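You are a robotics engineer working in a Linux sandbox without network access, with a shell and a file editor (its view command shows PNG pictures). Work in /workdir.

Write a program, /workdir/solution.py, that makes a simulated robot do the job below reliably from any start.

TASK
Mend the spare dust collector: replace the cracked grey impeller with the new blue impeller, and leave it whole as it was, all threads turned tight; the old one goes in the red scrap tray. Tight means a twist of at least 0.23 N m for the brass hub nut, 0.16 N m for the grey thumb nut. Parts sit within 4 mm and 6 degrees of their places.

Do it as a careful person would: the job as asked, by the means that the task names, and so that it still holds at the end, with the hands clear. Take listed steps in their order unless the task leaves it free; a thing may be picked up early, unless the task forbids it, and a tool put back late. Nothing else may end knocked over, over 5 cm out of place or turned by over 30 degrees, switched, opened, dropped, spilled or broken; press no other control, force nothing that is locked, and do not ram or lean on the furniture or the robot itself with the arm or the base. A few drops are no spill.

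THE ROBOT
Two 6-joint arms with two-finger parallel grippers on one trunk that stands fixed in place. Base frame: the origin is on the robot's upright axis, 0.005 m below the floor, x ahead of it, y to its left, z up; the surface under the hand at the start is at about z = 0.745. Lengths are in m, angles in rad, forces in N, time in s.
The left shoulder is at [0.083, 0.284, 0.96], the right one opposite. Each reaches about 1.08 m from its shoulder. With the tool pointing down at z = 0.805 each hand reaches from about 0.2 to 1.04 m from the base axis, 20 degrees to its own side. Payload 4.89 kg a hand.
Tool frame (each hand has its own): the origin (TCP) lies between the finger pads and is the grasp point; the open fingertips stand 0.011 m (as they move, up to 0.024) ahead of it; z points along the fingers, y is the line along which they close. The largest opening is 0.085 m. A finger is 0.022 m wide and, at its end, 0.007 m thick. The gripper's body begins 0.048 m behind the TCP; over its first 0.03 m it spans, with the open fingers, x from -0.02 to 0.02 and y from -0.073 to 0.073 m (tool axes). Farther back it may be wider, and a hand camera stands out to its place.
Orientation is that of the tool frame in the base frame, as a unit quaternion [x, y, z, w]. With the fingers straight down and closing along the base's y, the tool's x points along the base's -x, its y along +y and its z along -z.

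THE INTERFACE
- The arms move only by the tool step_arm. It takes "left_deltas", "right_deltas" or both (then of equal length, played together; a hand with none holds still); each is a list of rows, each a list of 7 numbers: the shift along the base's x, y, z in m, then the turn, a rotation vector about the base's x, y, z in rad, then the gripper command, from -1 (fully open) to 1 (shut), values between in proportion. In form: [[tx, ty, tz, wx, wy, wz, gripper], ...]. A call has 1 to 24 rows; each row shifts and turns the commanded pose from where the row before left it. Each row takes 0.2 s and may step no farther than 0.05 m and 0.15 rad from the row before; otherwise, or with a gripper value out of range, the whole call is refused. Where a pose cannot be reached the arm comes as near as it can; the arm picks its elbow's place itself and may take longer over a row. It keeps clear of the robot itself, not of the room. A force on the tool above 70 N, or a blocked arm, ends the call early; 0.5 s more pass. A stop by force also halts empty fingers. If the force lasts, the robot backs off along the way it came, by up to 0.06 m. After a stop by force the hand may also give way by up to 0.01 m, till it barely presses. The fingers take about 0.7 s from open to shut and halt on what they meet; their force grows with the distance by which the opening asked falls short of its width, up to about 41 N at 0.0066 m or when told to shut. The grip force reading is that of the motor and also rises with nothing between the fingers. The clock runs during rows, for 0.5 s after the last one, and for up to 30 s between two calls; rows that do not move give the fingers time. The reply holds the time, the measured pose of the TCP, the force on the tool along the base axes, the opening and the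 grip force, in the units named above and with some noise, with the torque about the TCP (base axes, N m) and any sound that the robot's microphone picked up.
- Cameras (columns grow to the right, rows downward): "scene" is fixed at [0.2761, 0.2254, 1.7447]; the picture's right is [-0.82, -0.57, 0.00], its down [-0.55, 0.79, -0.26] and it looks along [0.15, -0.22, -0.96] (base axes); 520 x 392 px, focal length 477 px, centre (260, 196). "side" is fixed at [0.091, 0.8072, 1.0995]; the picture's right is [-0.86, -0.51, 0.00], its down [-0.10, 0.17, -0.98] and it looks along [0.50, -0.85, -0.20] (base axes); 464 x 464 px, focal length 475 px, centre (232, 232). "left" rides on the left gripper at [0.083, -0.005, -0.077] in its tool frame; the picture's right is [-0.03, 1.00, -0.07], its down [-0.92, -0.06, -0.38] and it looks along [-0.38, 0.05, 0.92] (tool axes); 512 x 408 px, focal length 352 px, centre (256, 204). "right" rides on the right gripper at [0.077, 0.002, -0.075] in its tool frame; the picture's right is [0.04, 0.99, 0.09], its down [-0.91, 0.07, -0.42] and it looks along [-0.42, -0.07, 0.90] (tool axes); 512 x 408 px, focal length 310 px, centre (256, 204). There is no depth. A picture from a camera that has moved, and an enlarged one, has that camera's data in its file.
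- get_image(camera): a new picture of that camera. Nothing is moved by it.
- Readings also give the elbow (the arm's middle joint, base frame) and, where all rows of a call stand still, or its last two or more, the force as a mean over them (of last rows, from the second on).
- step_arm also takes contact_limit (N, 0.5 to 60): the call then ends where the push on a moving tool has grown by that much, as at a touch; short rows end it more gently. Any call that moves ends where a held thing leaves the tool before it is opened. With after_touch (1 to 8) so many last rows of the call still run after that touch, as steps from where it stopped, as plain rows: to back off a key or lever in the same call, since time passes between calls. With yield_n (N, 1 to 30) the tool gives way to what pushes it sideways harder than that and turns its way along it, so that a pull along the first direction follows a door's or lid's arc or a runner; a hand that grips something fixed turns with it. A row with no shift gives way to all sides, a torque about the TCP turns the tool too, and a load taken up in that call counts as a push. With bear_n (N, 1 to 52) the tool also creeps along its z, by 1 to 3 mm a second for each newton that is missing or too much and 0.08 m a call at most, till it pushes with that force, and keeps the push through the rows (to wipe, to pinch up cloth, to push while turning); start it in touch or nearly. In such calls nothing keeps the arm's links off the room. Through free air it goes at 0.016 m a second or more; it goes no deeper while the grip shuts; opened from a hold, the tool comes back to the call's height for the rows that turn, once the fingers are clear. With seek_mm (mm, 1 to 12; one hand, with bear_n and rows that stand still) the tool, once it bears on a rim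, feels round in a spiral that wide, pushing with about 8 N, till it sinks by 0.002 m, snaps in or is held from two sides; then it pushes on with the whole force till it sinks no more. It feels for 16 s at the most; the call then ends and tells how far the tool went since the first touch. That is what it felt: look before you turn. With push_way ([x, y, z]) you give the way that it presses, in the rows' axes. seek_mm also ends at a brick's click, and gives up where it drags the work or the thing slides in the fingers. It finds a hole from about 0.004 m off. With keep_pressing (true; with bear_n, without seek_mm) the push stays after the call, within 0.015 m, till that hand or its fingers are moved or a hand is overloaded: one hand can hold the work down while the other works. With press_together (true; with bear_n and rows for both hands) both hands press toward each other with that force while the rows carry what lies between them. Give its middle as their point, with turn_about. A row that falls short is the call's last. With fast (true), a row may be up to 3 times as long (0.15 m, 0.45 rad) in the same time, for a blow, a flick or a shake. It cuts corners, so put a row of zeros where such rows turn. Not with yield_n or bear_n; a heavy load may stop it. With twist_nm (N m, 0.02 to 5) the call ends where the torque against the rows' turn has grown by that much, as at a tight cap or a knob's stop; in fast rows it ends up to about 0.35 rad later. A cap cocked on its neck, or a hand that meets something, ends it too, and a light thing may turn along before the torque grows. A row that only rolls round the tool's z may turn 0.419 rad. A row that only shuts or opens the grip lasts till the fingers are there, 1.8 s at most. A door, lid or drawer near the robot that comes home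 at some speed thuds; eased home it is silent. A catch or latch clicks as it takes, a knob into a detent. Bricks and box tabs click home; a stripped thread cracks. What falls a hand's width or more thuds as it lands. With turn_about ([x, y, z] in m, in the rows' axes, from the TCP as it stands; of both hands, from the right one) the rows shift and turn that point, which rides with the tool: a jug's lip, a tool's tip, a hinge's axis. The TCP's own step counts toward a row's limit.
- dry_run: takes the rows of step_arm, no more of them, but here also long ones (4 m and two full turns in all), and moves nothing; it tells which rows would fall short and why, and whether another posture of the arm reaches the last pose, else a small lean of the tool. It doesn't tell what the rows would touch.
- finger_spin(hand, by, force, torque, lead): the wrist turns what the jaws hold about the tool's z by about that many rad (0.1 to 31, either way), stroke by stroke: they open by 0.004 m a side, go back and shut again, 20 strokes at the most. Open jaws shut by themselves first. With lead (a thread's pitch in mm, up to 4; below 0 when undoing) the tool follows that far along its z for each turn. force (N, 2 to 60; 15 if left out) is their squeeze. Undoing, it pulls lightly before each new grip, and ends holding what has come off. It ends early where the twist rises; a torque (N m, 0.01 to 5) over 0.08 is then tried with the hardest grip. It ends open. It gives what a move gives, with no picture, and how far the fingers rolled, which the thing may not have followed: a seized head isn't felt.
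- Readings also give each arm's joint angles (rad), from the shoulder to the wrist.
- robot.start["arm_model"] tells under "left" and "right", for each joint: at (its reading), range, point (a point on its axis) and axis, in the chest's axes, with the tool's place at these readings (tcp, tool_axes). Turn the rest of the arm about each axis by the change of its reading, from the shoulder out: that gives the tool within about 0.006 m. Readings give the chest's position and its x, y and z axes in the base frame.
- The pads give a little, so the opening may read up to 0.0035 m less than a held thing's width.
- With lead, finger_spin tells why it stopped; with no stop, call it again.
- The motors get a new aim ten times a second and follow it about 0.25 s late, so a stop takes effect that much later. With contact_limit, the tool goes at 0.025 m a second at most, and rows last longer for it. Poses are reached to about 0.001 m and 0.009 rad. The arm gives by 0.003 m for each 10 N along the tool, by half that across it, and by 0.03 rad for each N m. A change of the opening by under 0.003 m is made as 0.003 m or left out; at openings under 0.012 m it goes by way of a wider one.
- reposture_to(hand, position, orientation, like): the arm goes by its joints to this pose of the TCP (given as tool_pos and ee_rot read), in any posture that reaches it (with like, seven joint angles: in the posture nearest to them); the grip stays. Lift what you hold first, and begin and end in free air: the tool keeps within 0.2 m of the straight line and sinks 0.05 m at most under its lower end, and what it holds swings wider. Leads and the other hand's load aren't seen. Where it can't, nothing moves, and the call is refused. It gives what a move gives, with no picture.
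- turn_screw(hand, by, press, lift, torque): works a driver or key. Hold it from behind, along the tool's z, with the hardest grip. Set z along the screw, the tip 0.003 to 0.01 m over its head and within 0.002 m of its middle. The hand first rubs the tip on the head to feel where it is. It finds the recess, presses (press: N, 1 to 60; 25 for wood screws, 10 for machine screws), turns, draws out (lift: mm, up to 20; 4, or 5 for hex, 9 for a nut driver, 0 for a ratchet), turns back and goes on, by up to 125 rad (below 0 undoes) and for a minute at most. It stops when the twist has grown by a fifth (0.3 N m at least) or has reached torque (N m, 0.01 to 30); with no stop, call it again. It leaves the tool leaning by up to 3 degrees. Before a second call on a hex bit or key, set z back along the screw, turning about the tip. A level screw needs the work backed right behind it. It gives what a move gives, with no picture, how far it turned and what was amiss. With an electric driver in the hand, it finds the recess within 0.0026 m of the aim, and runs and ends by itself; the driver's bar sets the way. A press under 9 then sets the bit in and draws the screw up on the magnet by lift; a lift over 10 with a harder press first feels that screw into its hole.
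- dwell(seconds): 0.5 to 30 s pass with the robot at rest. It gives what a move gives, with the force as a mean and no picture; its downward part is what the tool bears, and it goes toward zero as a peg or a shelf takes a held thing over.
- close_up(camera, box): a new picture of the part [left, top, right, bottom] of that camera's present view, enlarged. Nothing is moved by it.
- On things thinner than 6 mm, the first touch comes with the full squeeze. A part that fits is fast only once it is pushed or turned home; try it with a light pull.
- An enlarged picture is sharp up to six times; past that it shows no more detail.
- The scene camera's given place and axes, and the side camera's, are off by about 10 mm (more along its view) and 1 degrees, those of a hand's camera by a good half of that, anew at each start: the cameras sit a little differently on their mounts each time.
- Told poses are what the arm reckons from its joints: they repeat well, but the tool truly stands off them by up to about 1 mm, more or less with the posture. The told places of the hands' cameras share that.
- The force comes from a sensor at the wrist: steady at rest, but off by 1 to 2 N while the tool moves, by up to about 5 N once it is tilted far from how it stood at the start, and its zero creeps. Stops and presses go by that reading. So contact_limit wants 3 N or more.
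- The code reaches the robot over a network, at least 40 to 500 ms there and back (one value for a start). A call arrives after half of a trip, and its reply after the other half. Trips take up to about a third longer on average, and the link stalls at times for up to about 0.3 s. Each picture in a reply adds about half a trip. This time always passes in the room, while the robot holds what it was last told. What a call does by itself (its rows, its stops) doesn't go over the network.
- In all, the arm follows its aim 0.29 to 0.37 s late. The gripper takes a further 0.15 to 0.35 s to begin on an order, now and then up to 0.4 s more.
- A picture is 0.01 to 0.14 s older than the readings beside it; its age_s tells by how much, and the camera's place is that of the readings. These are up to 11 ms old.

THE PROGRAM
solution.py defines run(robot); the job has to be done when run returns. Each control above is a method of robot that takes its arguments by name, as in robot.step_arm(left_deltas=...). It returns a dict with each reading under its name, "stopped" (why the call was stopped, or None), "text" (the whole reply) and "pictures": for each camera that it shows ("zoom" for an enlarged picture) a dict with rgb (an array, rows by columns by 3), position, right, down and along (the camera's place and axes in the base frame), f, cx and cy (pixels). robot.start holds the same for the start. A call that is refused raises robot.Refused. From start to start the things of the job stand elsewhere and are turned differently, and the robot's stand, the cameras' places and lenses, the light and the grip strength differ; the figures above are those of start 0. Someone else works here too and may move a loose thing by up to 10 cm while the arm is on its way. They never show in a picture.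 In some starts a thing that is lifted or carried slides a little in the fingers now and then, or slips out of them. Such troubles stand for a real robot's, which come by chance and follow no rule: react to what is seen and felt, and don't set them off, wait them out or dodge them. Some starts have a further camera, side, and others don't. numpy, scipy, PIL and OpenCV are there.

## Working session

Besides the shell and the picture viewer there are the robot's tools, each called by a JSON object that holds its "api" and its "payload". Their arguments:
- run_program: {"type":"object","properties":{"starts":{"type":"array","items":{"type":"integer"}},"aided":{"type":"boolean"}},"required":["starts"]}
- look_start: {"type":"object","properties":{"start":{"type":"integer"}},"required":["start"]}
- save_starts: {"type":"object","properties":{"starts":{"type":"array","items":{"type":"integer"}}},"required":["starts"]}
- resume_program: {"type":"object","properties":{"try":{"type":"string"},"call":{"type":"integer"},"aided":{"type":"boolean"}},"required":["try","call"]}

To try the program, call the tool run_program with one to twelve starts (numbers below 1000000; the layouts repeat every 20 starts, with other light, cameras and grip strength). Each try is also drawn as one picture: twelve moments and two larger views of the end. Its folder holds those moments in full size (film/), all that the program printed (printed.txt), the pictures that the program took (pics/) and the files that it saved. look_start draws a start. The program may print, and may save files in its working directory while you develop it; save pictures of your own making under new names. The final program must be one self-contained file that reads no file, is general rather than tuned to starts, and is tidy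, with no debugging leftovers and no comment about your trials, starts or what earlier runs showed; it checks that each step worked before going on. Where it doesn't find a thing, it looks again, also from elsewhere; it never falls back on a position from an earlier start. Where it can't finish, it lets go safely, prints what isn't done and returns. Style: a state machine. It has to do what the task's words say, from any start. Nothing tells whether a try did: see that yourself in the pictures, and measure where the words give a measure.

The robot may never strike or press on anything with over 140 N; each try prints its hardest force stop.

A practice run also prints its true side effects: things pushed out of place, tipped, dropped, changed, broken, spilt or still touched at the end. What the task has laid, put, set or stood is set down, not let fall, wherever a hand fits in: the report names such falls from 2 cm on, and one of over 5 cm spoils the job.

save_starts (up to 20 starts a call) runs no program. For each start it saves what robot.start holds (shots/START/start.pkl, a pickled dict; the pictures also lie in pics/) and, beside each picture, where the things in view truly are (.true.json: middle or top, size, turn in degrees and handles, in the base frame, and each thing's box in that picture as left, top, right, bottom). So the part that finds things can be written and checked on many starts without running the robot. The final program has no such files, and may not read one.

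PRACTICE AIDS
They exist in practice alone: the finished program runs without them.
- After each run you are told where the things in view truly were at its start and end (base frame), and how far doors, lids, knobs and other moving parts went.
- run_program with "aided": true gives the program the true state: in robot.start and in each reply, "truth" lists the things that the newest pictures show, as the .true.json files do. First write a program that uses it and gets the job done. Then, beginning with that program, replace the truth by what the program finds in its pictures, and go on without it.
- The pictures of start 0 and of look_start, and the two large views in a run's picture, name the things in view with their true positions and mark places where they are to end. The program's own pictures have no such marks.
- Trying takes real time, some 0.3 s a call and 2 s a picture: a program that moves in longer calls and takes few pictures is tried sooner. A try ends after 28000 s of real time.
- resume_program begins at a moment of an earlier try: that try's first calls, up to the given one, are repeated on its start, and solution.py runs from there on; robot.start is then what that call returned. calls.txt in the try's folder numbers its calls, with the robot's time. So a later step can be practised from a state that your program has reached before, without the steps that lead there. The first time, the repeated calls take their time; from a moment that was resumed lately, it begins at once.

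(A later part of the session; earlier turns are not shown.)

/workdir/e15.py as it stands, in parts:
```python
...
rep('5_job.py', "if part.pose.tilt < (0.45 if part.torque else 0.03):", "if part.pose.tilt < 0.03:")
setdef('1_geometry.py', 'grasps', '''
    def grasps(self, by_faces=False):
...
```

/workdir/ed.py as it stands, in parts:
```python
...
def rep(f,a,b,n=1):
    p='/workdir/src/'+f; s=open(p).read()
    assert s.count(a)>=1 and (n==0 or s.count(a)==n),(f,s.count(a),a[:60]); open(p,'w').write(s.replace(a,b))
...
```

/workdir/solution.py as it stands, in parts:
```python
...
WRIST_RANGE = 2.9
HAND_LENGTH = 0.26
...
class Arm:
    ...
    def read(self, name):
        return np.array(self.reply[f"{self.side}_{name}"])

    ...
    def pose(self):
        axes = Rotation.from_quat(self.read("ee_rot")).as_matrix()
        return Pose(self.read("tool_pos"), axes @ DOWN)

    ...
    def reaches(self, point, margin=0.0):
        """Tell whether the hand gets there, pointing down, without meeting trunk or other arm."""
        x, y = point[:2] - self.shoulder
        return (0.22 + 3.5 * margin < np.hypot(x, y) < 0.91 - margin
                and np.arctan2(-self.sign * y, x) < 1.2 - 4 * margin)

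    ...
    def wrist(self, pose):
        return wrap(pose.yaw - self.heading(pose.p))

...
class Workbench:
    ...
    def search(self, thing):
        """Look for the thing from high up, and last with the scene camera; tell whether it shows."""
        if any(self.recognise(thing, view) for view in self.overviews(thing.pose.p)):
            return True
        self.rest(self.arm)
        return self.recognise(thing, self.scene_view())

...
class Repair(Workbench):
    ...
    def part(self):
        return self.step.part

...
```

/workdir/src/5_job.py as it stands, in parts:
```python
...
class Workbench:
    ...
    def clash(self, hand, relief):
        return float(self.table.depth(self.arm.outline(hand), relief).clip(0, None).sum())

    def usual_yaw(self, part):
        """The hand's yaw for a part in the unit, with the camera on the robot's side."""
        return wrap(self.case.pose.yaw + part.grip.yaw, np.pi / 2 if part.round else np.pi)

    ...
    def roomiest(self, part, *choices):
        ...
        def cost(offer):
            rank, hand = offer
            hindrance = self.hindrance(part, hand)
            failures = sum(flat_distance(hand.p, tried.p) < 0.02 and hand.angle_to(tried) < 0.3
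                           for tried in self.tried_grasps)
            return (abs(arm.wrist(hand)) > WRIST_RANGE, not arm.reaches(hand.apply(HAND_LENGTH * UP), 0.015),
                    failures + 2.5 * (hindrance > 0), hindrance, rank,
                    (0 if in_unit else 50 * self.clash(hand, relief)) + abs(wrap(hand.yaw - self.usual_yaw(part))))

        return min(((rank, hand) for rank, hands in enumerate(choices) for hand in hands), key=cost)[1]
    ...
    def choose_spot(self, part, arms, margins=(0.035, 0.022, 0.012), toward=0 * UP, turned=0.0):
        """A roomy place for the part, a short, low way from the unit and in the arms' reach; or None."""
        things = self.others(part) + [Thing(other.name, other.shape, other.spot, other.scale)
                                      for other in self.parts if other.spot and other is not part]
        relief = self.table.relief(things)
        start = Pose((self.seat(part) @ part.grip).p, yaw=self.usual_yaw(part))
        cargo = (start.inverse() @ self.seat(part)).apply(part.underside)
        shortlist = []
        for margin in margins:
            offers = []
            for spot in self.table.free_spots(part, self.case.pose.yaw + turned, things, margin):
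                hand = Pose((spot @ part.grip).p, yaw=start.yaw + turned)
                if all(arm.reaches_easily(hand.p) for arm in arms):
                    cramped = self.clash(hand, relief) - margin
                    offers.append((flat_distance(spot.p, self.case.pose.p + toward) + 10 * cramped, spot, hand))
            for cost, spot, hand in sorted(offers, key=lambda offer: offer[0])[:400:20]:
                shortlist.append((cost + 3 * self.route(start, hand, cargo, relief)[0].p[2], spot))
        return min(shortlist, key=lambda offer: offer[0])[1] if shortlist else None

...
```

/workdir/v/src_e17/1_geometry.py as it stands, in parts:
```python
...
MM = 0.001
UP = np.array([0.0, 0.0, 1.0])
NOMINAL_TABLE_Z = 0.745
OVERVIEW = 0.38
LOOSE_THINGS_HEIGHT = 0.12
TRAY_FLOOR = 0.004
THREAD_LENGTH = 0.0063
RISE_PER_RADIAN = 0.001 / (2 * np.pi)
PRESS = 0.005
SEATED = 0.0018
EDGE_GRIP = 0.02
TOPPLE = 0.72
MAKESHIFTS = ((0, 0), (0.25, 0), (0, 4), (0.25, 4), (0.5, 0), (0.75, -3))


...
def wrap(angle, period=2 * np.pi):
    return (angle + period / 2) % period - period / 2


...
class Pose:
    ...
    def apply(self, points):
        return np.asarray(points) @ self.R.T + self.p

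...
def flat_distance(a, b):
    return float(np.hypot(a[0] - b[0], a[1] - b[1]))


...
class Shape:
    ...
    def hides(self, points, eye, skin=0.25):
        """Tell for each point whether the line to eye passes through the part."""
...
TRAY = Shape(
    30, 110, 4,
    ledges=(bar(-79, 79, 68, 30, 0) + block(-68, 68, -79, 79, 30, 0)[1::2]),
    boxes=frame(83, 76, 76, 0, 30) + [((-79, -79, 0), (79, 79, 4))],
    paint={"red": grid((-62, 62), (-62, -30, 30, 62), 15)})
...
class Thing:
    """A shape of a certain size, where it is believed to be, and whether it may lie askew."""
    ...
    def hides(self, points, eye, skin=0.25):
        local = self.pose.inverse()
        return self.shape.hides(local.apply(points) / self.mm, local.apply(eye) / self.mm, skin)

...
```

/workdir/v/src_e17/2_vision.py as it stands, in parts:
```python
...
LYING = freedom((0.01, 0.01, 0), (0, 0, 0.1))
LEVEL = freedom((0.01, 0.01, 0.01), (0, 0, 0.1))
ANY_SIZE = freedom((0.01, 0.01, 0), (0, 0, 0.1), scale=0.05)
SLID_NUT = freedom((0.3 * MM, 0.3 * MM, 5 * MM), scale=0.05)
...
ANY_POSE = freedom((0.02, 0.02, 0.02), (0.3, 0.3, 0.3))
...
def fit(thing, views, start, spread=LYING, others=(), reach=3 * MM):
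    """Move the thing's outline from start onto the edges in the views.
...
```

```bash
cd /workdir && cat src/2_vision.py src/4_table.py
```

```text
# --------------------------------------------------------------------------- vision

def chroma(rgb):
    """Logarithms of red and of blue against green."""
    logs = np.log(np.asarray(rgb, np.float32) + 4)
    return logs[..., 0] - logs[..., 1], logs[..., 2] - logs[..., 1]


def has_colour(rgb, name):
    red, blue = chroma(rgb)
    grey = (np.abs(red) < 0.18) & (np.abs(blue + 0.03) < 0.2) & (red - blue < 0.28)
    return {
        "grey": grey,
        "dark": grey & (rgb[..., 1] < 135),
        "light": grey & (rgb[..., 1] > 120),
        "pink": (red + blue > 0.1) & (blue > -0.12) & (red > 0.07) & (red < 0.65),
        "green": (red < -0.1) & (red + blue < -0.15) & (blue > -0.45),
        "blue": blue - red > 0.4,
        "brass": blue < -0.55,
        "red": (red > 0.58) & (blue > -0.7),
    }[name]


class View:
    """A picture with its camera.

    mount corrects the told place and axes, in camera axes; gains correct the colour cast.
    """

    def __init__(self, picture, mount, gains=1.0):
        self.rgb, self.gains = np.ascontiguousarray(picture["rgb"]), gains
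        self.smooth = cv2.GaussianBlur(self.rgb, (0, 0), 0.8)
        self.tone = cv2.GaussianBlur(np.sqrt(self.rgb.astype(np.float32) + 10), (0, 0), 0.7)
        self.size = np.array(self.rgb.shape[1::-1])
        self.f, self.centre = picture["f"], np.array([picture["cx"], picture["cy"]])
        axes = np.array([picture["right"], picture["down"], picture["along"]])
        self.told = Pose(picture["position"], axes.T)
        self.blockers = []
        self.remount(mount)

    def remount(self, mount):
        self.mount = mount
        self.camera = self.told @ Pose(mount[:3], turn(mount[3:]))
        self.eye = self.camera.p

    def project(self, points):
        local = (np.asarray(points) - self.eye) @ self.camera.R
        return self.centre + self.f * local[..., :2] / local[..., 2:].clip(1e-3, None)

    def pixel_size(self, points):
        return ((np.asarray(points) - self.eye) @ self.camera.R[:, 2]).clip(0.03, None) / self.f

    def on_plane(self, pixels, z):
        offsets = (np.atleast_2d(pixels) - self.centre) / self.f
        rays = np.column_stack([offsets, np.ones(len(offsets))]) @ self.camera.R.T
        return self.eye + rays * (z - self.eye[2]) / rays[:, 2:].clip(None, -0.05)

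    def contains(self, points, border=4):
        pixels = self.project(points)
        return ((pixels > border) & (pixels < self.size - 1 - border)).all(-1)

    def shows(self, points, things=(), skin=0.25):
        visible = self.contains(points)
        for thing in [*self.blockers, *things]:
            visible &= ~thing.hides(points, self.eye, skin)
        return visible

    def sample(self, points, image=None):
        pixels = self.project(points).astype(np.float32)
        values = cv2.remap(self.smooth if image is None else image,
                           pixels.reshape(len(pixels), -1, 2), None, cv2.INTER_LINEAR,
                           borderMode=cv2.BORDER_REPLICATE)
        return values.reshape(*pixels.shape[:-1], 3)

    def painted(self, points, colour):
        return has_colour(self.sample(points) * self.gains, colour)


def white_balance(views, points):
    """The gains that make these points look neutral."""
    rgb = np.vstack([view.sample(points)[view.shows(points)] for view in views]) + 1.0
    return np.median(rgb[:, 1:2] / rgb, 0)


def plane_grid(low, high, cell, z):
    xs, ys = np.meshgrid(np.arange(low[0], high[0], cell), np.arange(low[1], high[1], cell),
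                         indexing="ij")
    return np.stack([xs, ys, np.full_like(xs, z)], -1)


class EdgeMatch:
    """For each visible outline point, the picture edges found within reach across it."""

    def __init__(self, view, thing, others, reach):
        pixel = float(view.pixel_size(thing.pose.apply(thing.height * UP)))
        local, tangents = thing.shape.outline(thing.pose.inverse().apply(view.eye) / thing.mm,
                                              pixel / thing.mm)
        points = thing.pose.apply(local * thing.mm)
        exposed = ~thing.hides(points, view.eye)
        keep = exposed & view.shows(points, others, skin=-0.5)
        self.view, self.local, self.share = view, local[keep], keep.sum() / max(exposed.sum(), 1)
        self.count = len(self.local)
        if not self.count:
            return
        points, tangents = points[keep], tangents[keep] @ thing.pose.R.T
        self.pixels, self.pixel_size = view.project(points), view.pixel_size(points)
        along = unit(view.project(points + 1e-4 * tangents) - self.pixels)
        self.across = along[:, ::-1] * (-1, 1)
        self.noise = np.hypot(0.3 * self.pixel_size, 0.12 * MM)
        self.window = max(reach, 2.5 * pixel)
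        self.find_edges(along, self.window / pixel, max(1.0, 0.2 * MM / pixel))

    def find_edges(self, along, width, grain):
        steps = np.arange(-np.ceil(2 * width / grain) - 2, np.ceil(2 * width / grain) + 3) * grain / 2
        line = self.pixels[:, None] + steps[None, :, None] * self.across[:, None]
        profile = np.mean([cv2.remap(self.view.tone,
                                     (line + k * grain * along[:, None]).astype(np.float32),
                                     None, cv2.INTER_LINEAR, borderMode=cv2.BORDER_REPLICATE)
                           for k in (-2, -1, 0, 1, 2)], 0)
        slope = np.linalg.norm(profile[:, 2:] - profile[:, :-2], axis=2)
        before, here, after = slope[:, :-2], slope[:, 1:-1], slope[:, 2:]
        strength = here * ((here > before) & (here >= after) & (here > 0.22))
        place = steps[2:-2] + grain / 4 * (before - after) / (before - 2 * here + after).clip(None, -1e-6)
        best = np.argsort(-strength, 1)[:, :4]
        strength = np.take_along_axis(strength, best, 1)
        self.offsets = np.take_along_axis(place, best, 1) * (strength > 0)
        self.trust = strength / (strength + 0.2 + 0.15 * strength[:, :1])

    def travel(self, thing):
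        """How far the outline points have moved across their edges, in pixels."""
        pixels = self.view.project(thing.pose.apply(self.local * thing.mm))
        return ((pixels - self.pixels) * self.across).sum(1)

    def supported(self):
        near = np.abs(self.offsets) * self.pixel_size[:, None] < 3 * self.noise[:, None]
        return (near & (self.trust > 0.4)).any(1)


class Sighting(namedtuple("Sighting", "pose scale mount support paint share")):
    """A fitted pose; the parts of its outline and paint that the pictures bear out and show."""

    @property
    def score(self):
        return self.support * min(1.0, self.paint + 0.25) * min(1.0, self.share / 0.25)

    @property
    def good(self):
        return self.score > 0.55

    @property
    def sure(self):
        return self.score > 0.75


def freedom(shift=(0, 0, 0), tip=(0, 0, 0), scale=0.0, mount=(0, 0)):
    """How far each unknown of a fit is expected to lie from its first value."""
    return np.array([*shift, *tip, scale, *[mount[0]] * 3, *[mount[1]] * 3], float)


LYING = freedom((0.01, 0.01, 0), (0, 0, 0.1))
LEVEL = freedom((0.01, 0.01, 0.01), (0, 0, 0.1))
ANY_SIZE = freedom((0.01, 0.01, 0), (0, 0, 0.1), scale=0.05)
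SLID_NUT = freedom((0.3 * MM, 0.3 * MM, 5 * MM), scale=0.05)
ROLLING = freedom((0, 0.01, 0.01), (0.3, 0, 0))
ANY_POSE = freedom((0.02, 0.02, 0.02), (0.3, 0.3, 0.3))

UPRIGHT = [np.eye(3)]
LEANING = [*UPRIGHT, *turn(ring(0.28, 0, 6)), *turn(ring(0.56, 0, 12))]
ON_EDGE = [turn(k * np.pi / 12 * UP) @ turn([0, np.pi / 2, 0]) for k in range(12)]


def fit(thing, views, start, spread=LYING, others=(), reach=3 * MM):
    """Move the thing's outline from start onto the edges in the views.

    The shifts and turns in spread are along the axes of start.
    """
    spread = spread.copy()
    spread[5] *= thing.shape.folds > 0
    basis = np.diag(spread)[spread > 0]
    first_mount = views[0].mount

    def place(unknowns):
        change = unknowns @ basis
        if spread[7:].any():
            for view in views:
                view.remount(first_mount + change[7:])
        return Thing(thing.name, thing.shape, start @ Pose(change[:3], turn(change[3:6])),
                     thing.scale * (1 + change[6]))

    def match(unknowns, window):
        trial = place(unknowns)
        found = [EdgeMatch(view, trial, others, window) for view in views]
        return [m for m in found if m.count]

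    def travel(unknowns):
        trial = place(unknowns)
        return np.concatenate([m.travel(trial) * m.pixel_size for m in matches])

    x = np.zeros(len(basis))
    for window in np.geomspace(reach, MM, 2 + int(2 * np.log2(reach / MM))):
        matches = match(x, window)
        if not matches:
            break
        slopes = np.stack([travel(x + 1e-3 * e) / 1e-3 for e in np.eye(len(x))], 1)
        offsets = np.vstack([m.offsets * m.pixel_size[:, None] for m in matches])
        trust = np.vstack([m.trust for m in matches])
        noise = np.concatenate([m.noise for m in matches])
        step = np.zeros(len(x))
        for softness in np.geomspace(window / 2, window / 5, 6):
            sigma = np.maximum(softness, 1.5 * noise)
            pull = trust * np.exp(-0.5 * ((offsets - (slopes @ step)[:, None]) / sigma[:, None]) ** 2)
            pull /= (pull.sum(1, keepdims=True) + 0.15) * (2 * sigma[:, None]) ** 2
            step = np.linalg.solve(slopes.T @ (slopes * pull.sum(1)[:, None]) + np.eye(len(x)),
                                   slopes.T @ (pull * offsets).sum(1) - x)
        x += step
    matches, final = match(x, MM), place(x)
    sighting = Sighting(
        final.pose, final.scale, views[0].mount,
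        np.concatenate([m.supported() for m in matches]).mean() if matches else 0.0,
        paint_share(final, views, others), max([m.share for m in matches], default=0.0))
    for view in views:
        view.remount(first_mount)
    return sighting


def paint_share(thing, views, others):
    hits = []
    for colour, local in thing.shape.paint.items():
        points = thing.pose.apply(local * thing.mm)
        for view in views:
            hits += list(view.painted(points, colour)[view.shows(points, [thing, *others])])
    return float(np.mean(hits)) if hits else float(not thing.shape.paint)


def shows_bore(nut, pose, view):
    """Tell whether a plain face with a darker middle shows where the nut would be."""
    face, bore = (view.sample(pose.apply(ring(radius, nut.shape.height, 16) * nut.mm)).mean(1)
                  for radius in (6.5, 1.3))
    return face.std() < 0.09 * face.mean() and bore.mean() < 0.88 * face.mean()


def candidates(thing, view, z, around=None, within=0.6, count=4, tips=UPRIGHT):
    """Poses at height z, tipped as in tips, where edges and colours resemble the thing."""
    top = z + thing.height
    middle = view.on_plane(view.size / 2, top)[0] if around is None else np.array([*around[:2], top])
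    corners = view.on_plane([(0, 0), (view.size[0], 0), (0, view.size[1]), view.size], top)
    extent = within + thing.radius
    low = np.maximum(corners.min(0) - thing.radius / 2, middle - extent)[:2]
    high = np.minimum(corners.max(0) + thing.radius / 2, middle + extent)[:2]
    if (high - low).min() < thing.radius:
        return []
    pixel = float(view.pixel_size(middle))
    cell = max(thing.radius / (45 if tips is UPRIGHT else 28), 0.8 * MM, 0.7 * pixel)
    plane = plane_grid(low, high, cell, top)
    valid = view.shows(plane.reshape(-1, 3)).reshape(plane.shape[:2])
    tone = view.sample(plane, cv2.GaussianBlur(view.tone, (0, 0), max(0.3, 0.35 * cell / pixel)))
    slope = ((np.gradient(tone, axis=0) + 1j * np.gradient(tone, axis=1)) ** 2).sum(2)
    edges = ndimage.gaussian_filter(slope / (np.abs(slope) + 0.3) * valid, 0.6)
    size = [fft.next_fast_len(n + int(thing.radius / cell) + 2) for n in valid.shape]
    layers = {name: fft.fft2((view.painted(plane, name) * valid).astype(np.float32), size)
              for name in thing.shape.paint}
    edge_layer = fft.fft2(edges.astype(np.complex64), size)

    def stamp(pose, local, weights):
        points = pose.apply(local * thing.mm)
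        seen_at = view.eye + (points - view.eye) * ((top - view.eye[2]) / (points - view.eye)[:, 2:])
        cells = np.round((middle - seen_at)[:, :2] / cell).astype(int) % size
        image = np.zeros(size, np.complex64)
        np.add.at(image, (cells[:, 0], cells[:, 1]), weights / len(local))
        return fft.fft2(image)

    folds = thing.shape.folds
    yaws = np.arange(0, 2 * np.pi / folds, 2.2 * cell / thing.radius) if folds else [0.0]
    turns = [tip @ turn(yaw * UP) for tip in tips for yaw in yaws]
    best, best_turn = np.full(valid.shape, -1.0), np.zeros(valid.shape, int)
    for number, R in enumerate(turns):
        pose, eye = Pose([*middle[:2], z], R), 1e5 * R[2]
        local, tangents = thing.shape.outline(eye, cell / thing.mm / 3)
        seen = (local[:, 2] > 0) & ~thing.shape.hides(local, eye)
        way = tangents[seen] @ R.T
        response = edge_layer * stamp(pose, local[seen], -(way[:, 0] - 1j * way[:, 1]) ** 2)
        for name, points in thing.shape.paint.items():
            response += layers[name] * stamp(pose, points, 0.3)
        score = fft.ifft2(response).real[:valid.shape[0], :valid.shape[1]]
        best_turn[score > best] = number
        best = np.maximum(best, score)
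    peaks = np.argwhere(best == ndimage.maximum_filter(best, 7))
    peaks = peaks[np.argsort(-best[tuple(peaks.T)])[:count]]
    return [Pose([*plane[i, j, :2], z], turns[best_turn[i, j]]) for i, j in peaks]


def best_fit(thing, views, starts, spread=LYING, others=(), reach=3 * MM):
    """The best of the fits from several starts, or None where none is good."""
    sightings = [fit(thing, views, start, spread, others, reach) for start in starts]
    return max((s for s in sightings if s.good), key=lambda s: s.score, default=None)


def apart_from_twins(sightings, thing, others):
    """The sightings that are not of another thing of the same shape."""
    twins = [other for other in others if other.shape is thing.shape]
    return [s for s in sightings if not any(twin.covers(s.pose.p) for twin in twins)]


def rough_fit(thing, view):
    """Find the thing near its believed place with a camera that is not calibrated yet."""
    starts = [start for rise in np.arange(-0.032, 0.033, 0.008)
              for start in candidates(thing, view, thing.pose.p[2] + rise, thing.pose.p, 0.12, 1)]
    return best_fit(thing, [view], starts, ANY_POSE, reach=5 * MM)


def fallen_fit(thing, views, around, others):
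    """Find the thing near the table point around, however it leans."""
    reach = max(thing.radius / 15, 4 * MM)
    starts = [fit(thing, views[:1], start, ANY_POSE, others, reach).pose for rise in np.arange(0, 0.11, 0.02)
              for start in candidates(thing, views[0], around[2] + rise, around, 0.14, 3, LEANING)]
    rough = sorted((fit(thing, views, start, ANY_POSE, others, reach) for start in starts),
                   key=lambda s: s.score)
    return best_fit(thing, views, [sighting.pose for sighting in rough[-4:]], ANY_POSE, others)


def fallen_nut_fit(nut, views, around, others):
    """Find a nut near the table point around: flat on any surface, or on edge on a low one."""
    near = [thing for thing in others if thing.covers(around, 0.2)]

    def is_covered(points, z):
        points = points * (1, 1, 0) + z * UP
        return np.any([points[:, 2] < around[2], *(thing.hides(points, around + 100 * UP) for thing in near)], 0)

    def is_surface(points, z):
        return is_covered(points, z - MM) & ~is_covered(points, z + MM)

    def sightings(model, z, rise, tips, spread):
        for view in views:
            starts = candidates(model, view, z + rise, around, 0.14, 400, tips)
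            middles = np.reshape([start.apply(nut.height / 2 * UP) for start in starts], (-1, 3))
            for k in np.flatnonzero(is_surface(middles, z) & view.shows(middles, near))[:3]:
                sighting = fit(model, views, starts[k], spread, near, 4 * MM)
                if sighting.good and not is_covered(sighting.pose.apply(core), z + nut.radius).any():
                    yield sighting

    core = nut.mm * np.vstack([ring(8, 3, 8), ring(8, 9, 8)])
    standing = Thing(nut.name, rim_shape(nut.shape), scale=nut.scale)
    region = plane_grid(around - 0.14, around + 0.14, 6 * MM, 0).reshape(-1, 3)
    found = []
    for z in {around[2], *(thing.pose.p[2] + rise for thing in near for rise in thing.levels)}:
        if is_surface(region, z).sum() > 8:
            found += sightings(nut, z, 0, UPRIGHT, LYING)
            if z < around[2] + 0.015:
                found += sightings(standing, z, nut.radius, ON_EDGE, ROLLING)
    return max(apart_from_twins(found, nut, near), key=lambda s: s.score - 0.05 * s.pose.tilt, default=None)


def calibrate(thing, views, sightings, z_spread):
    """The camera's mount and the thing's pose and scale that agree with all sightings."""
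    marks = ring(thing.shape.radius, thing.shape.height, 4) * MM
    seen = [view.project(s.pose.apply(marks * s.scale)) for view, s in zip(views, sightings)]

    def misfit(x):
        points = Pose(x[6:9], yaw=x[9]).apply(marks * x[10])
        errors = [x[:3] / 0.02, x[3:6] / 0.03, [0.3 * (x[8] - thing.pose.p[2]) / z_spread]]
        for view, pixels in zip(views, seen):
            view.remount(x[:6])
            errors.append((view.project(points) - pixels).ravel())
        return np.concatenate(errors)

    told_mount, first = views[0].mount, sightings[0]
    x = optimize.least_squares(misfit, [*told_mount, *first.pose.p, first.pose.yaw, first.scale],
                               loss="cauchy", x_scale=0.01).x
    misfit(x)
    result = fit(Thing(thing.name, thing.shape, scale=x[10]), views, Pose(x[6:9], yaw=x[9]),
                 freedom((3 * MM, 3 * MM, z_spread / 3), (0, 0, 0.02), 0.02, (3 * MM, 0.005)),
                 reach=2 * MM)
    for view in views:
        view.remount(told_mount)
    return result


def find_tray(view, z):
    """The rough pose of the most tray-like red patch in a view, or None."""
    plane = plane_grid((0.1, -0.8), (1.3, 0.8), 3 * MM, z + 0.025)
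    red = view.painted(plane, "red") & view.contains(plane)
    labels, count = ndimage.label(ndimage.binary_opening(red, iterations=2))
    found = []
    for label in range(1, count + 1):
        points = plane[labels == label][:, :2].astype(np.float32)
        middle, sides, angle = cv2.minAreaRect(points)
        if min(sides) > 0.12 and max(sides) < 0.21:
            found.append((len(points), Pose([*middle, z], yaw=np.radians(angle))))
    return max(found, key=lambda entry: entry[0])[1] if found else None# --------------------------------------------------------------------------- table

class Table:
    """Where the table is bare, and how high other things on it may stand."""

    LOW, HIGH, CELL = np.array([-0.1, -0.9]), np.array([1.3, 1.1]), 0.01
    TALLEST = 0.3

    def __init__(self, z):
        self.z = z
        self.cells = plane_grid(self.LOW, self.HIGH, self.CELL, z)
        self.bare = np.zeros(self.cells.shape[:2], bool)
        self.clutter = np.full(self.bare.shape, self.TALLEST)

    def distances(self, point):
        return np.linalg.norm(self.cells[..., :2] - point[:2], axis=-1)

    def index(self, points):
        cells = np.round((np.asarray(points)[..., :2] - self.LOW) / self.CELL).astype(int)
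        return tuple(np.moveaxis(cells.clip(0, np.array(self.bare.shape) - 1), -1, 0))

    def is_open(self, point):
        """Tell whether a part can lie there, as far as the table has been charted."""
        return not self.bare.any() or self.bare[self.distances(point) < 0.025].any()

    def wood_colour(self, views, middle):
        """Tint and brightness of the warm colour that prevails on the table around middle."""
        near = self.cells[self.distances(middle) < 0.35]
        rgb = np.vstack([view.sample(near)[view.contains(near)] for view in views])
        red, blue = chroma(rgb)
        tints = red + 1j * blue
        alike = np.abs(tints - tints[~has_colour(rgb, "red")][::40, None]) < 0.07
        usual = alike[(alike @ (red - blue)).argmax()]
        return tints[usual].mean(), np.median(rgb[usual, 1])

    @staticmethod
    def wood_in(view, tint, brightness):
        picture = cv2.GaussianBlur(view.rgb, (0, 0), 1.2)
        red, blue = chroma(picture)
        change = (red + 1j * blue - tint) * abs(tint) / tint
        wood = ((np.abs(change.imag) < 0.04 + 0.06 * abs(tint))
                & (change.real > -0.38 * abs(tint)) & (change.real < 0.7 * abs(tint))
                & (picture[..., 1] > 0.45 * brightness))
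        return ndimage.binary_erosion(cv2.medianBlur(wood.astype(np.uint8), 5), iterations=2)

    def chart(self, views, things):
        """Clear the space along every line of sight that ends on bare table."""
        middle = things[0].pose.p
        colour = self.wood_colour(views, middle)
        for view in views:
            wood = self.wood_in(view, *colour)
            for height in np.arange(0, self.TALLEST, 0.02):
                points = self.cells + height * UP
                pixels = view.project(points).round().clip(0, view.size - 1).astype(int)
                clear = view.contains(points) & wood[pixels[..., 1], pixels[..., 0]]
                self.clutter[clear] = np.minimum(self.clutter[clear], height)
        for thing in things:
            self.clutter[thing.covers(self.cells, 0.02)] = 0
        self.clutter = np.maximum(self.clutter, LOOSE_THINGS_HEIGHT * (self.clutter > 0))
        patches, _ = ndimage.label(ndimage.binary_opening(self.clutter == 0))
        self.bare = patches == patches[self.index(middle)]
        corners = cv2.convexHull(np.argwhere(self.bare)[:, ::-1].astype(np.int32))
        top = cv2.fillConvexPoly(np.zeros(self.bare.shape, np.uint8), corners, 1)
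        top = ndimage.binary_erosion(top, iterations=3)
        before_table = (top.cumsum(0) == 0) & top.any(0) & (self.cells[..., 0] < middle[0] - 0.1)
        self.clutter[before_table] = 0

    def relief(self, things, overhang=0.0):
        """The height to stay above at each cell."""
        heights = self.z + ndimage.maximum_filter(self.clutter, 1 + 2 * round(overhang / self.CELL))
        for thing in things:
            heights = np.maximum(heights, thing.top * thing.covers(self.cells, self.CELL / 2))
        return ndimage.maximum_filter(heights, 3)

    def depth(self, points, relief):
        """How deep each point lies in the relief."""
        return relief[self.index(points)] - points[..., 2]

    def free_spots(self, part, yaw, things, margin):
        """Places where the part can lie on bare table, that far from the things."""
        free = ndimage.binary_erosion(self.bare)
        for thing in things:
            free &= ~thing.covers(self.cells, margin / 2)
        patch = plane_grid((-0.17, -0.17), (0.175, 0.175), self.CELL, 0)
        footprint = Thing(part.name, part.shape, Pose(yaw=yaw), part.scale).covers(
            patch, margin / 2 + max(0.028 - part.radius, 0))
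        return [Pose(point, yaw=yaw) for point in self.cells[ndimage.binary_erosion(free, footprint)]]
```

```bash
cd /workdir && cat build.sh && ./build.sh && python3 - <<'EOF'
import ast,re,collections
src=open('solution.py').read(); t=ast.parse(src)
names=collections.Counter(re.findall(r'[A-Za-z_]\w*',src))
defs=[]
for n in ast.walk(t):
    if isinstance(n,(ast.FunctionDef,ast.ClassDef)): defs.append(n.name)
    if isinstance(n,ast.Name) and isinstance(n.ctx,ast.Store): defs.append(n.id)
    if isinstance(n,ast.Attribute) and isinstance(n.ctx,ast.Store): defs.append(n.attr)
    if isinstance(n,ast.alias): defs.append((n.asname or n.name))
loads=set(n.id for n in ast.walk(t) if isinstance(n,ast.Name) and isinstance(n.ctx,ast.Load))|set(n.attr for n in ast.walk(t) if isinstance(n,ast.Attribute) and isinstance(n.ctx,ast.Load))
print('unused',sorted(set(defs)-loads))
for f in ast.walk(t):
    if isinstance(f,ast.FunctionDef):
        L=set(n.id for n in ast.walk(f) if isinstance(n,ast.Name) and isinstance(n.ctx,ast.Load))
        S=set(n.id for n in ast.walk(f) if isinstance(n,ast.Name) and isinstance(n.ctx,ast.Store))|set(a.arg for a in f.args.args)
        u=S-L-{'_','self'}
        if u: print(f.name,u)
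L=src.split('\n'); print(len(L),'lines; longest',sorted((len(l),i+1) for i,l in enumerate(L))[-6:])
print([l for l in L if '#' in l and not l.startswith('# ----')])
print([l for l in L if re.search(r'open\(|pickle|import os|truth',l)])
EOF
grep -n -B3 -A2 "^# -----" solution.py | cut -c1-100 | head -60
```

```text
#!/bin/bash
cd /workdir
python3 - <<'P'
import glob
open('sol.py','w').write('\n\n\n'.join(open(f).read().strip('\n') for f in sorted(glob.glob('src/[1-9]_*.py')))+'\n')
P
cp sol.py solution.py
if [ "$1" = dev ]; then cat src/dev.py >> solution.py; fi
python3 -m py_compile solution.py
unused ['_', '__matmul__']
1995 lines; longest [(111, 1478), (112, 1277), (112, 1495), (112, 1553), (113, 759), (115, 1250)]
['    # ---- where things are', '    # ---- moving', '    # ---- looking', '    # ---- handling', '    # ---- getting to know the table', '    # ---- one step after the other', '    # ---- threads', '    # ---- endings']
['    def is_open(self, point):', '                      if rests(start.p, bearer) and self.table.is_open(start.p)]', '            sighting = self.table.is_open(place.p) and self.sight_fallen(part, place)']
36-    """The job cannot be finished."""
37-
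38-
39:# --------------------------------------------------------------------------- geometry
40-
41-def turn(vector):
--
95-    return float(np.hypot(a[0] - b[0], a[1] - b[1]))
96-
97-
98:# --------------------------------------------------------------------------- part models
99-
100-class Shape:
--
430-        return any(-4.5 * MM < gap - width * self.mm < 1.8 * MM for width in widths)
431-
432-
433:# --------------------------------------------------------------------------- vision
434-
435-def chroma(rgb):
--
821-    return max(found, key=lambda entry: entry[0])[1] if found else None
822-
823-
824:# --------------------------------------------------------------------------- arm
825-
826-DOWN = np.diag([-1.0, 1.0, -1.0])
--
997-        return view
998-
999-
1000:# --------------------------------------------------------------------------- table
1001-
1002-class Table:
--
1086-        return [Pose(point, yaw=yaw) for point in self.cells[ndimage.binary_erosion(free, footp
1087-
1088-
1089:# --------------------------------------------------------------------------- workbench
1090-
1091-class Workbench:
--
1569-        return (self.arm.pose @ self.in_hand).p[2]
1570-
1571-
1572:# --------------------------------------------------------------------------- the job
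1573-
1574-Step = namedtuple("Step", "goal part")
```

```bash
cd /workdir && awk 'length>110{print FILENAME":"FNR": "$0}' src/[1-9]_*.py
```

```text
src/2_vision.py:327:         return np.any([points[:, 2] < around[2], *(thing.hides(points, around + 100 * UP) for thing in near)], 0)
src/5_job.py:151:         """The pose of the hand that keeps clear best and has not failed; from the first choice that serves."""
src/5_job.py:162:                     (0 if in_unit else 50 * self.clash(hand, relief)) + abs(wrap(hand.yaw - self.usual_yaw(part))))
src/5_job.py:189:                     offers.append((flat_distance(spot.p, self.case.pose.p + toward) + 10 * cramped, spot, hand))
src/5_job.py:390:         guesses = [(lower, SLID_NUT)] if part.torque else [([held], LYING), (lower, LEVEL), (tipped, ANY_POSE)]
src/5_job.py:407:             sighting = max((fit(Thing(self.tray.name, TRAY, scale=scale), [view], start, ANY_SIZE, reach=6 * MM)
src/5_job.py:465:         """Count the part as held; a nut on edge, held by its rim, is to be set down so that it topples flat."""
```

```bash
cd /workdir && cat > e19.py <<'EOF'
from ed import *
rep('2_vision.py', '''        points = points * (1, 1, 0) + z * UP
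        return np.any([points[:, 2] < around[2], *(thing.hides(points, around + 100 * UP) for thing in near)], 0)
''', '''        points, overhead = points * (1, 1, 0) + z * UP, around + 100 * UP
        return np.any([points[:, 2] < around[2], *(thing.hides(points, overhead) for thing in near)], 0)
''')
rep('5_job.py', '"""The pose of the hand that keeps clear best and has not failed; from the first choice that serves."""',
    '"""The hand\'s pose that keeps clear best and has not failed, from the first choice that serves."""')
rep('5_job.py', '''            return (abs(arm.wrist(hand)) > WRIST_RANGE, not arm.reaches(hand.apply(HAND_LENGTH * UP), 0.015),
                    failures + 2.5 * (hindrance > 0), hindrance, rank,
                    (0 if in_unit else 50 * self.clash(hand, relief)) + abs(wrap(hand.yaw - self.usual_yaw(part))))
''', '''            clash = 0 if in_unit else self.clash(hand, relief)
            return (abs(arm.wrist(hand)) > WRIST_RANGE, not arm.reaches(hand.apply(HAND_LENGTH * UP), 0.015),
                    failures + 2.5 * (hindrance > 0), hindrance, rank,
                    50 * clash + abs(wrap(hand.yaw - self.usual_yaw(part))))
''')
rep('5_job.py', '''                    cramped = self.clash(hand, relief) - margin
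                    offers.append((flat_distance(spot.p, self.case.pose.p + toward) + 10 * cramped, spot, hand))
''', '''                    distance = flat_distance(spot.p, self.case.pose.p + toward)
                    offers.append((distance + 10 * (self.clash(hand, relief) - margin), spot, hand))
''')
rep('5_job.py', '''        guesses = [(lower, SLID_NUT)] if part.torque else [([held], LYING), (lower, LEVEL), (tipped, ANY_POSE)]
''', '''        guesses = ([(lower, SLID_NUT)] if part.torque
                   else [([held], LYING), (lower, LEVEL), (tipped, ANY_POSE)])
''')
rep('5_job.py', '''            sighting = max((fit(Thing(self.tray.name, TRAY, scale=scale), [view], start, ANY_SIZE, reach=6 * MM)
                            for scale in (1.07, 1.01, 0.95)), key=lambda s: s.score)
''', '''            trays = [Thing(self.tray.name, TRAY, scale=scale) for scale in (1.07, 1.01, 0.95)]
            sighting = max((fit(tray, [view], start, ANY_SIZE, reach=6 * MM) for tray in trays),
                           key=lambda s: s.score)
''')
rep('5_job.py', '"""Count the part as held; a nut on edge, held by its rim, is to be set down so that it topples flat."""',
    '"""Count the part as held; a nut held on edge by its rim is to be set down so that it topples."""')
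rep('1_geometry.py', '''NOMINAL_TABLE_Z = 0.745
OVERVIEW = 0.38
LOOSE_THINGS_HEIGHT = 0.12
TRAY_FLOOR = 0.004
THREAD_LENGTH = 0.0063
RISE_PER_RADIAN = 0.001 / (2 * np.pi)
PRESS = 0.005
SEATED = 0.0018
EDGE_GRIP = 0.02
TOPPLE = 0.72
MAKESHIFTS = ((0, 0), (0.25, 0), (0, 4), (0.25, 4), (0.5, 0), (0.75, -3))
''', '''NOMINAL_TABLE_Z = 0.745
OVERVIEW = 0.38             # the hand's height over the table for a wide view
LOOSE_THINGS_HEIGHT = 0.12  # what is not known is taken to stand at least so high
TRAY_FLOOR = 0.004
THREAD_LENGTH = 0.0063
RISE_PER_RADIAN = 0.001 / (2 * np.pi)
PRESS = 0.005               # the hand aims so far below a gripped nut to hold the unit down
SEATED = 0.0018             # a part is home within this height of its seat
EDGE_GRIP = 0.02            # the TCP's height over the middle of a nut on edge
TOPPLE = 0.72               # a nut set down at this lean falls flat
MAKESHIFTS = ((0, 0), (0.25, 0), (0, 4), (0.25, 4), (0.5, 0), (0.75, -3))  # (lean in rad, mm aside)
''')
EOF
python3 e19.py && ./build.sh && awk 'length>110' solution.py; cp solution.py v/solution_025.py
```

```text
(no output)
```

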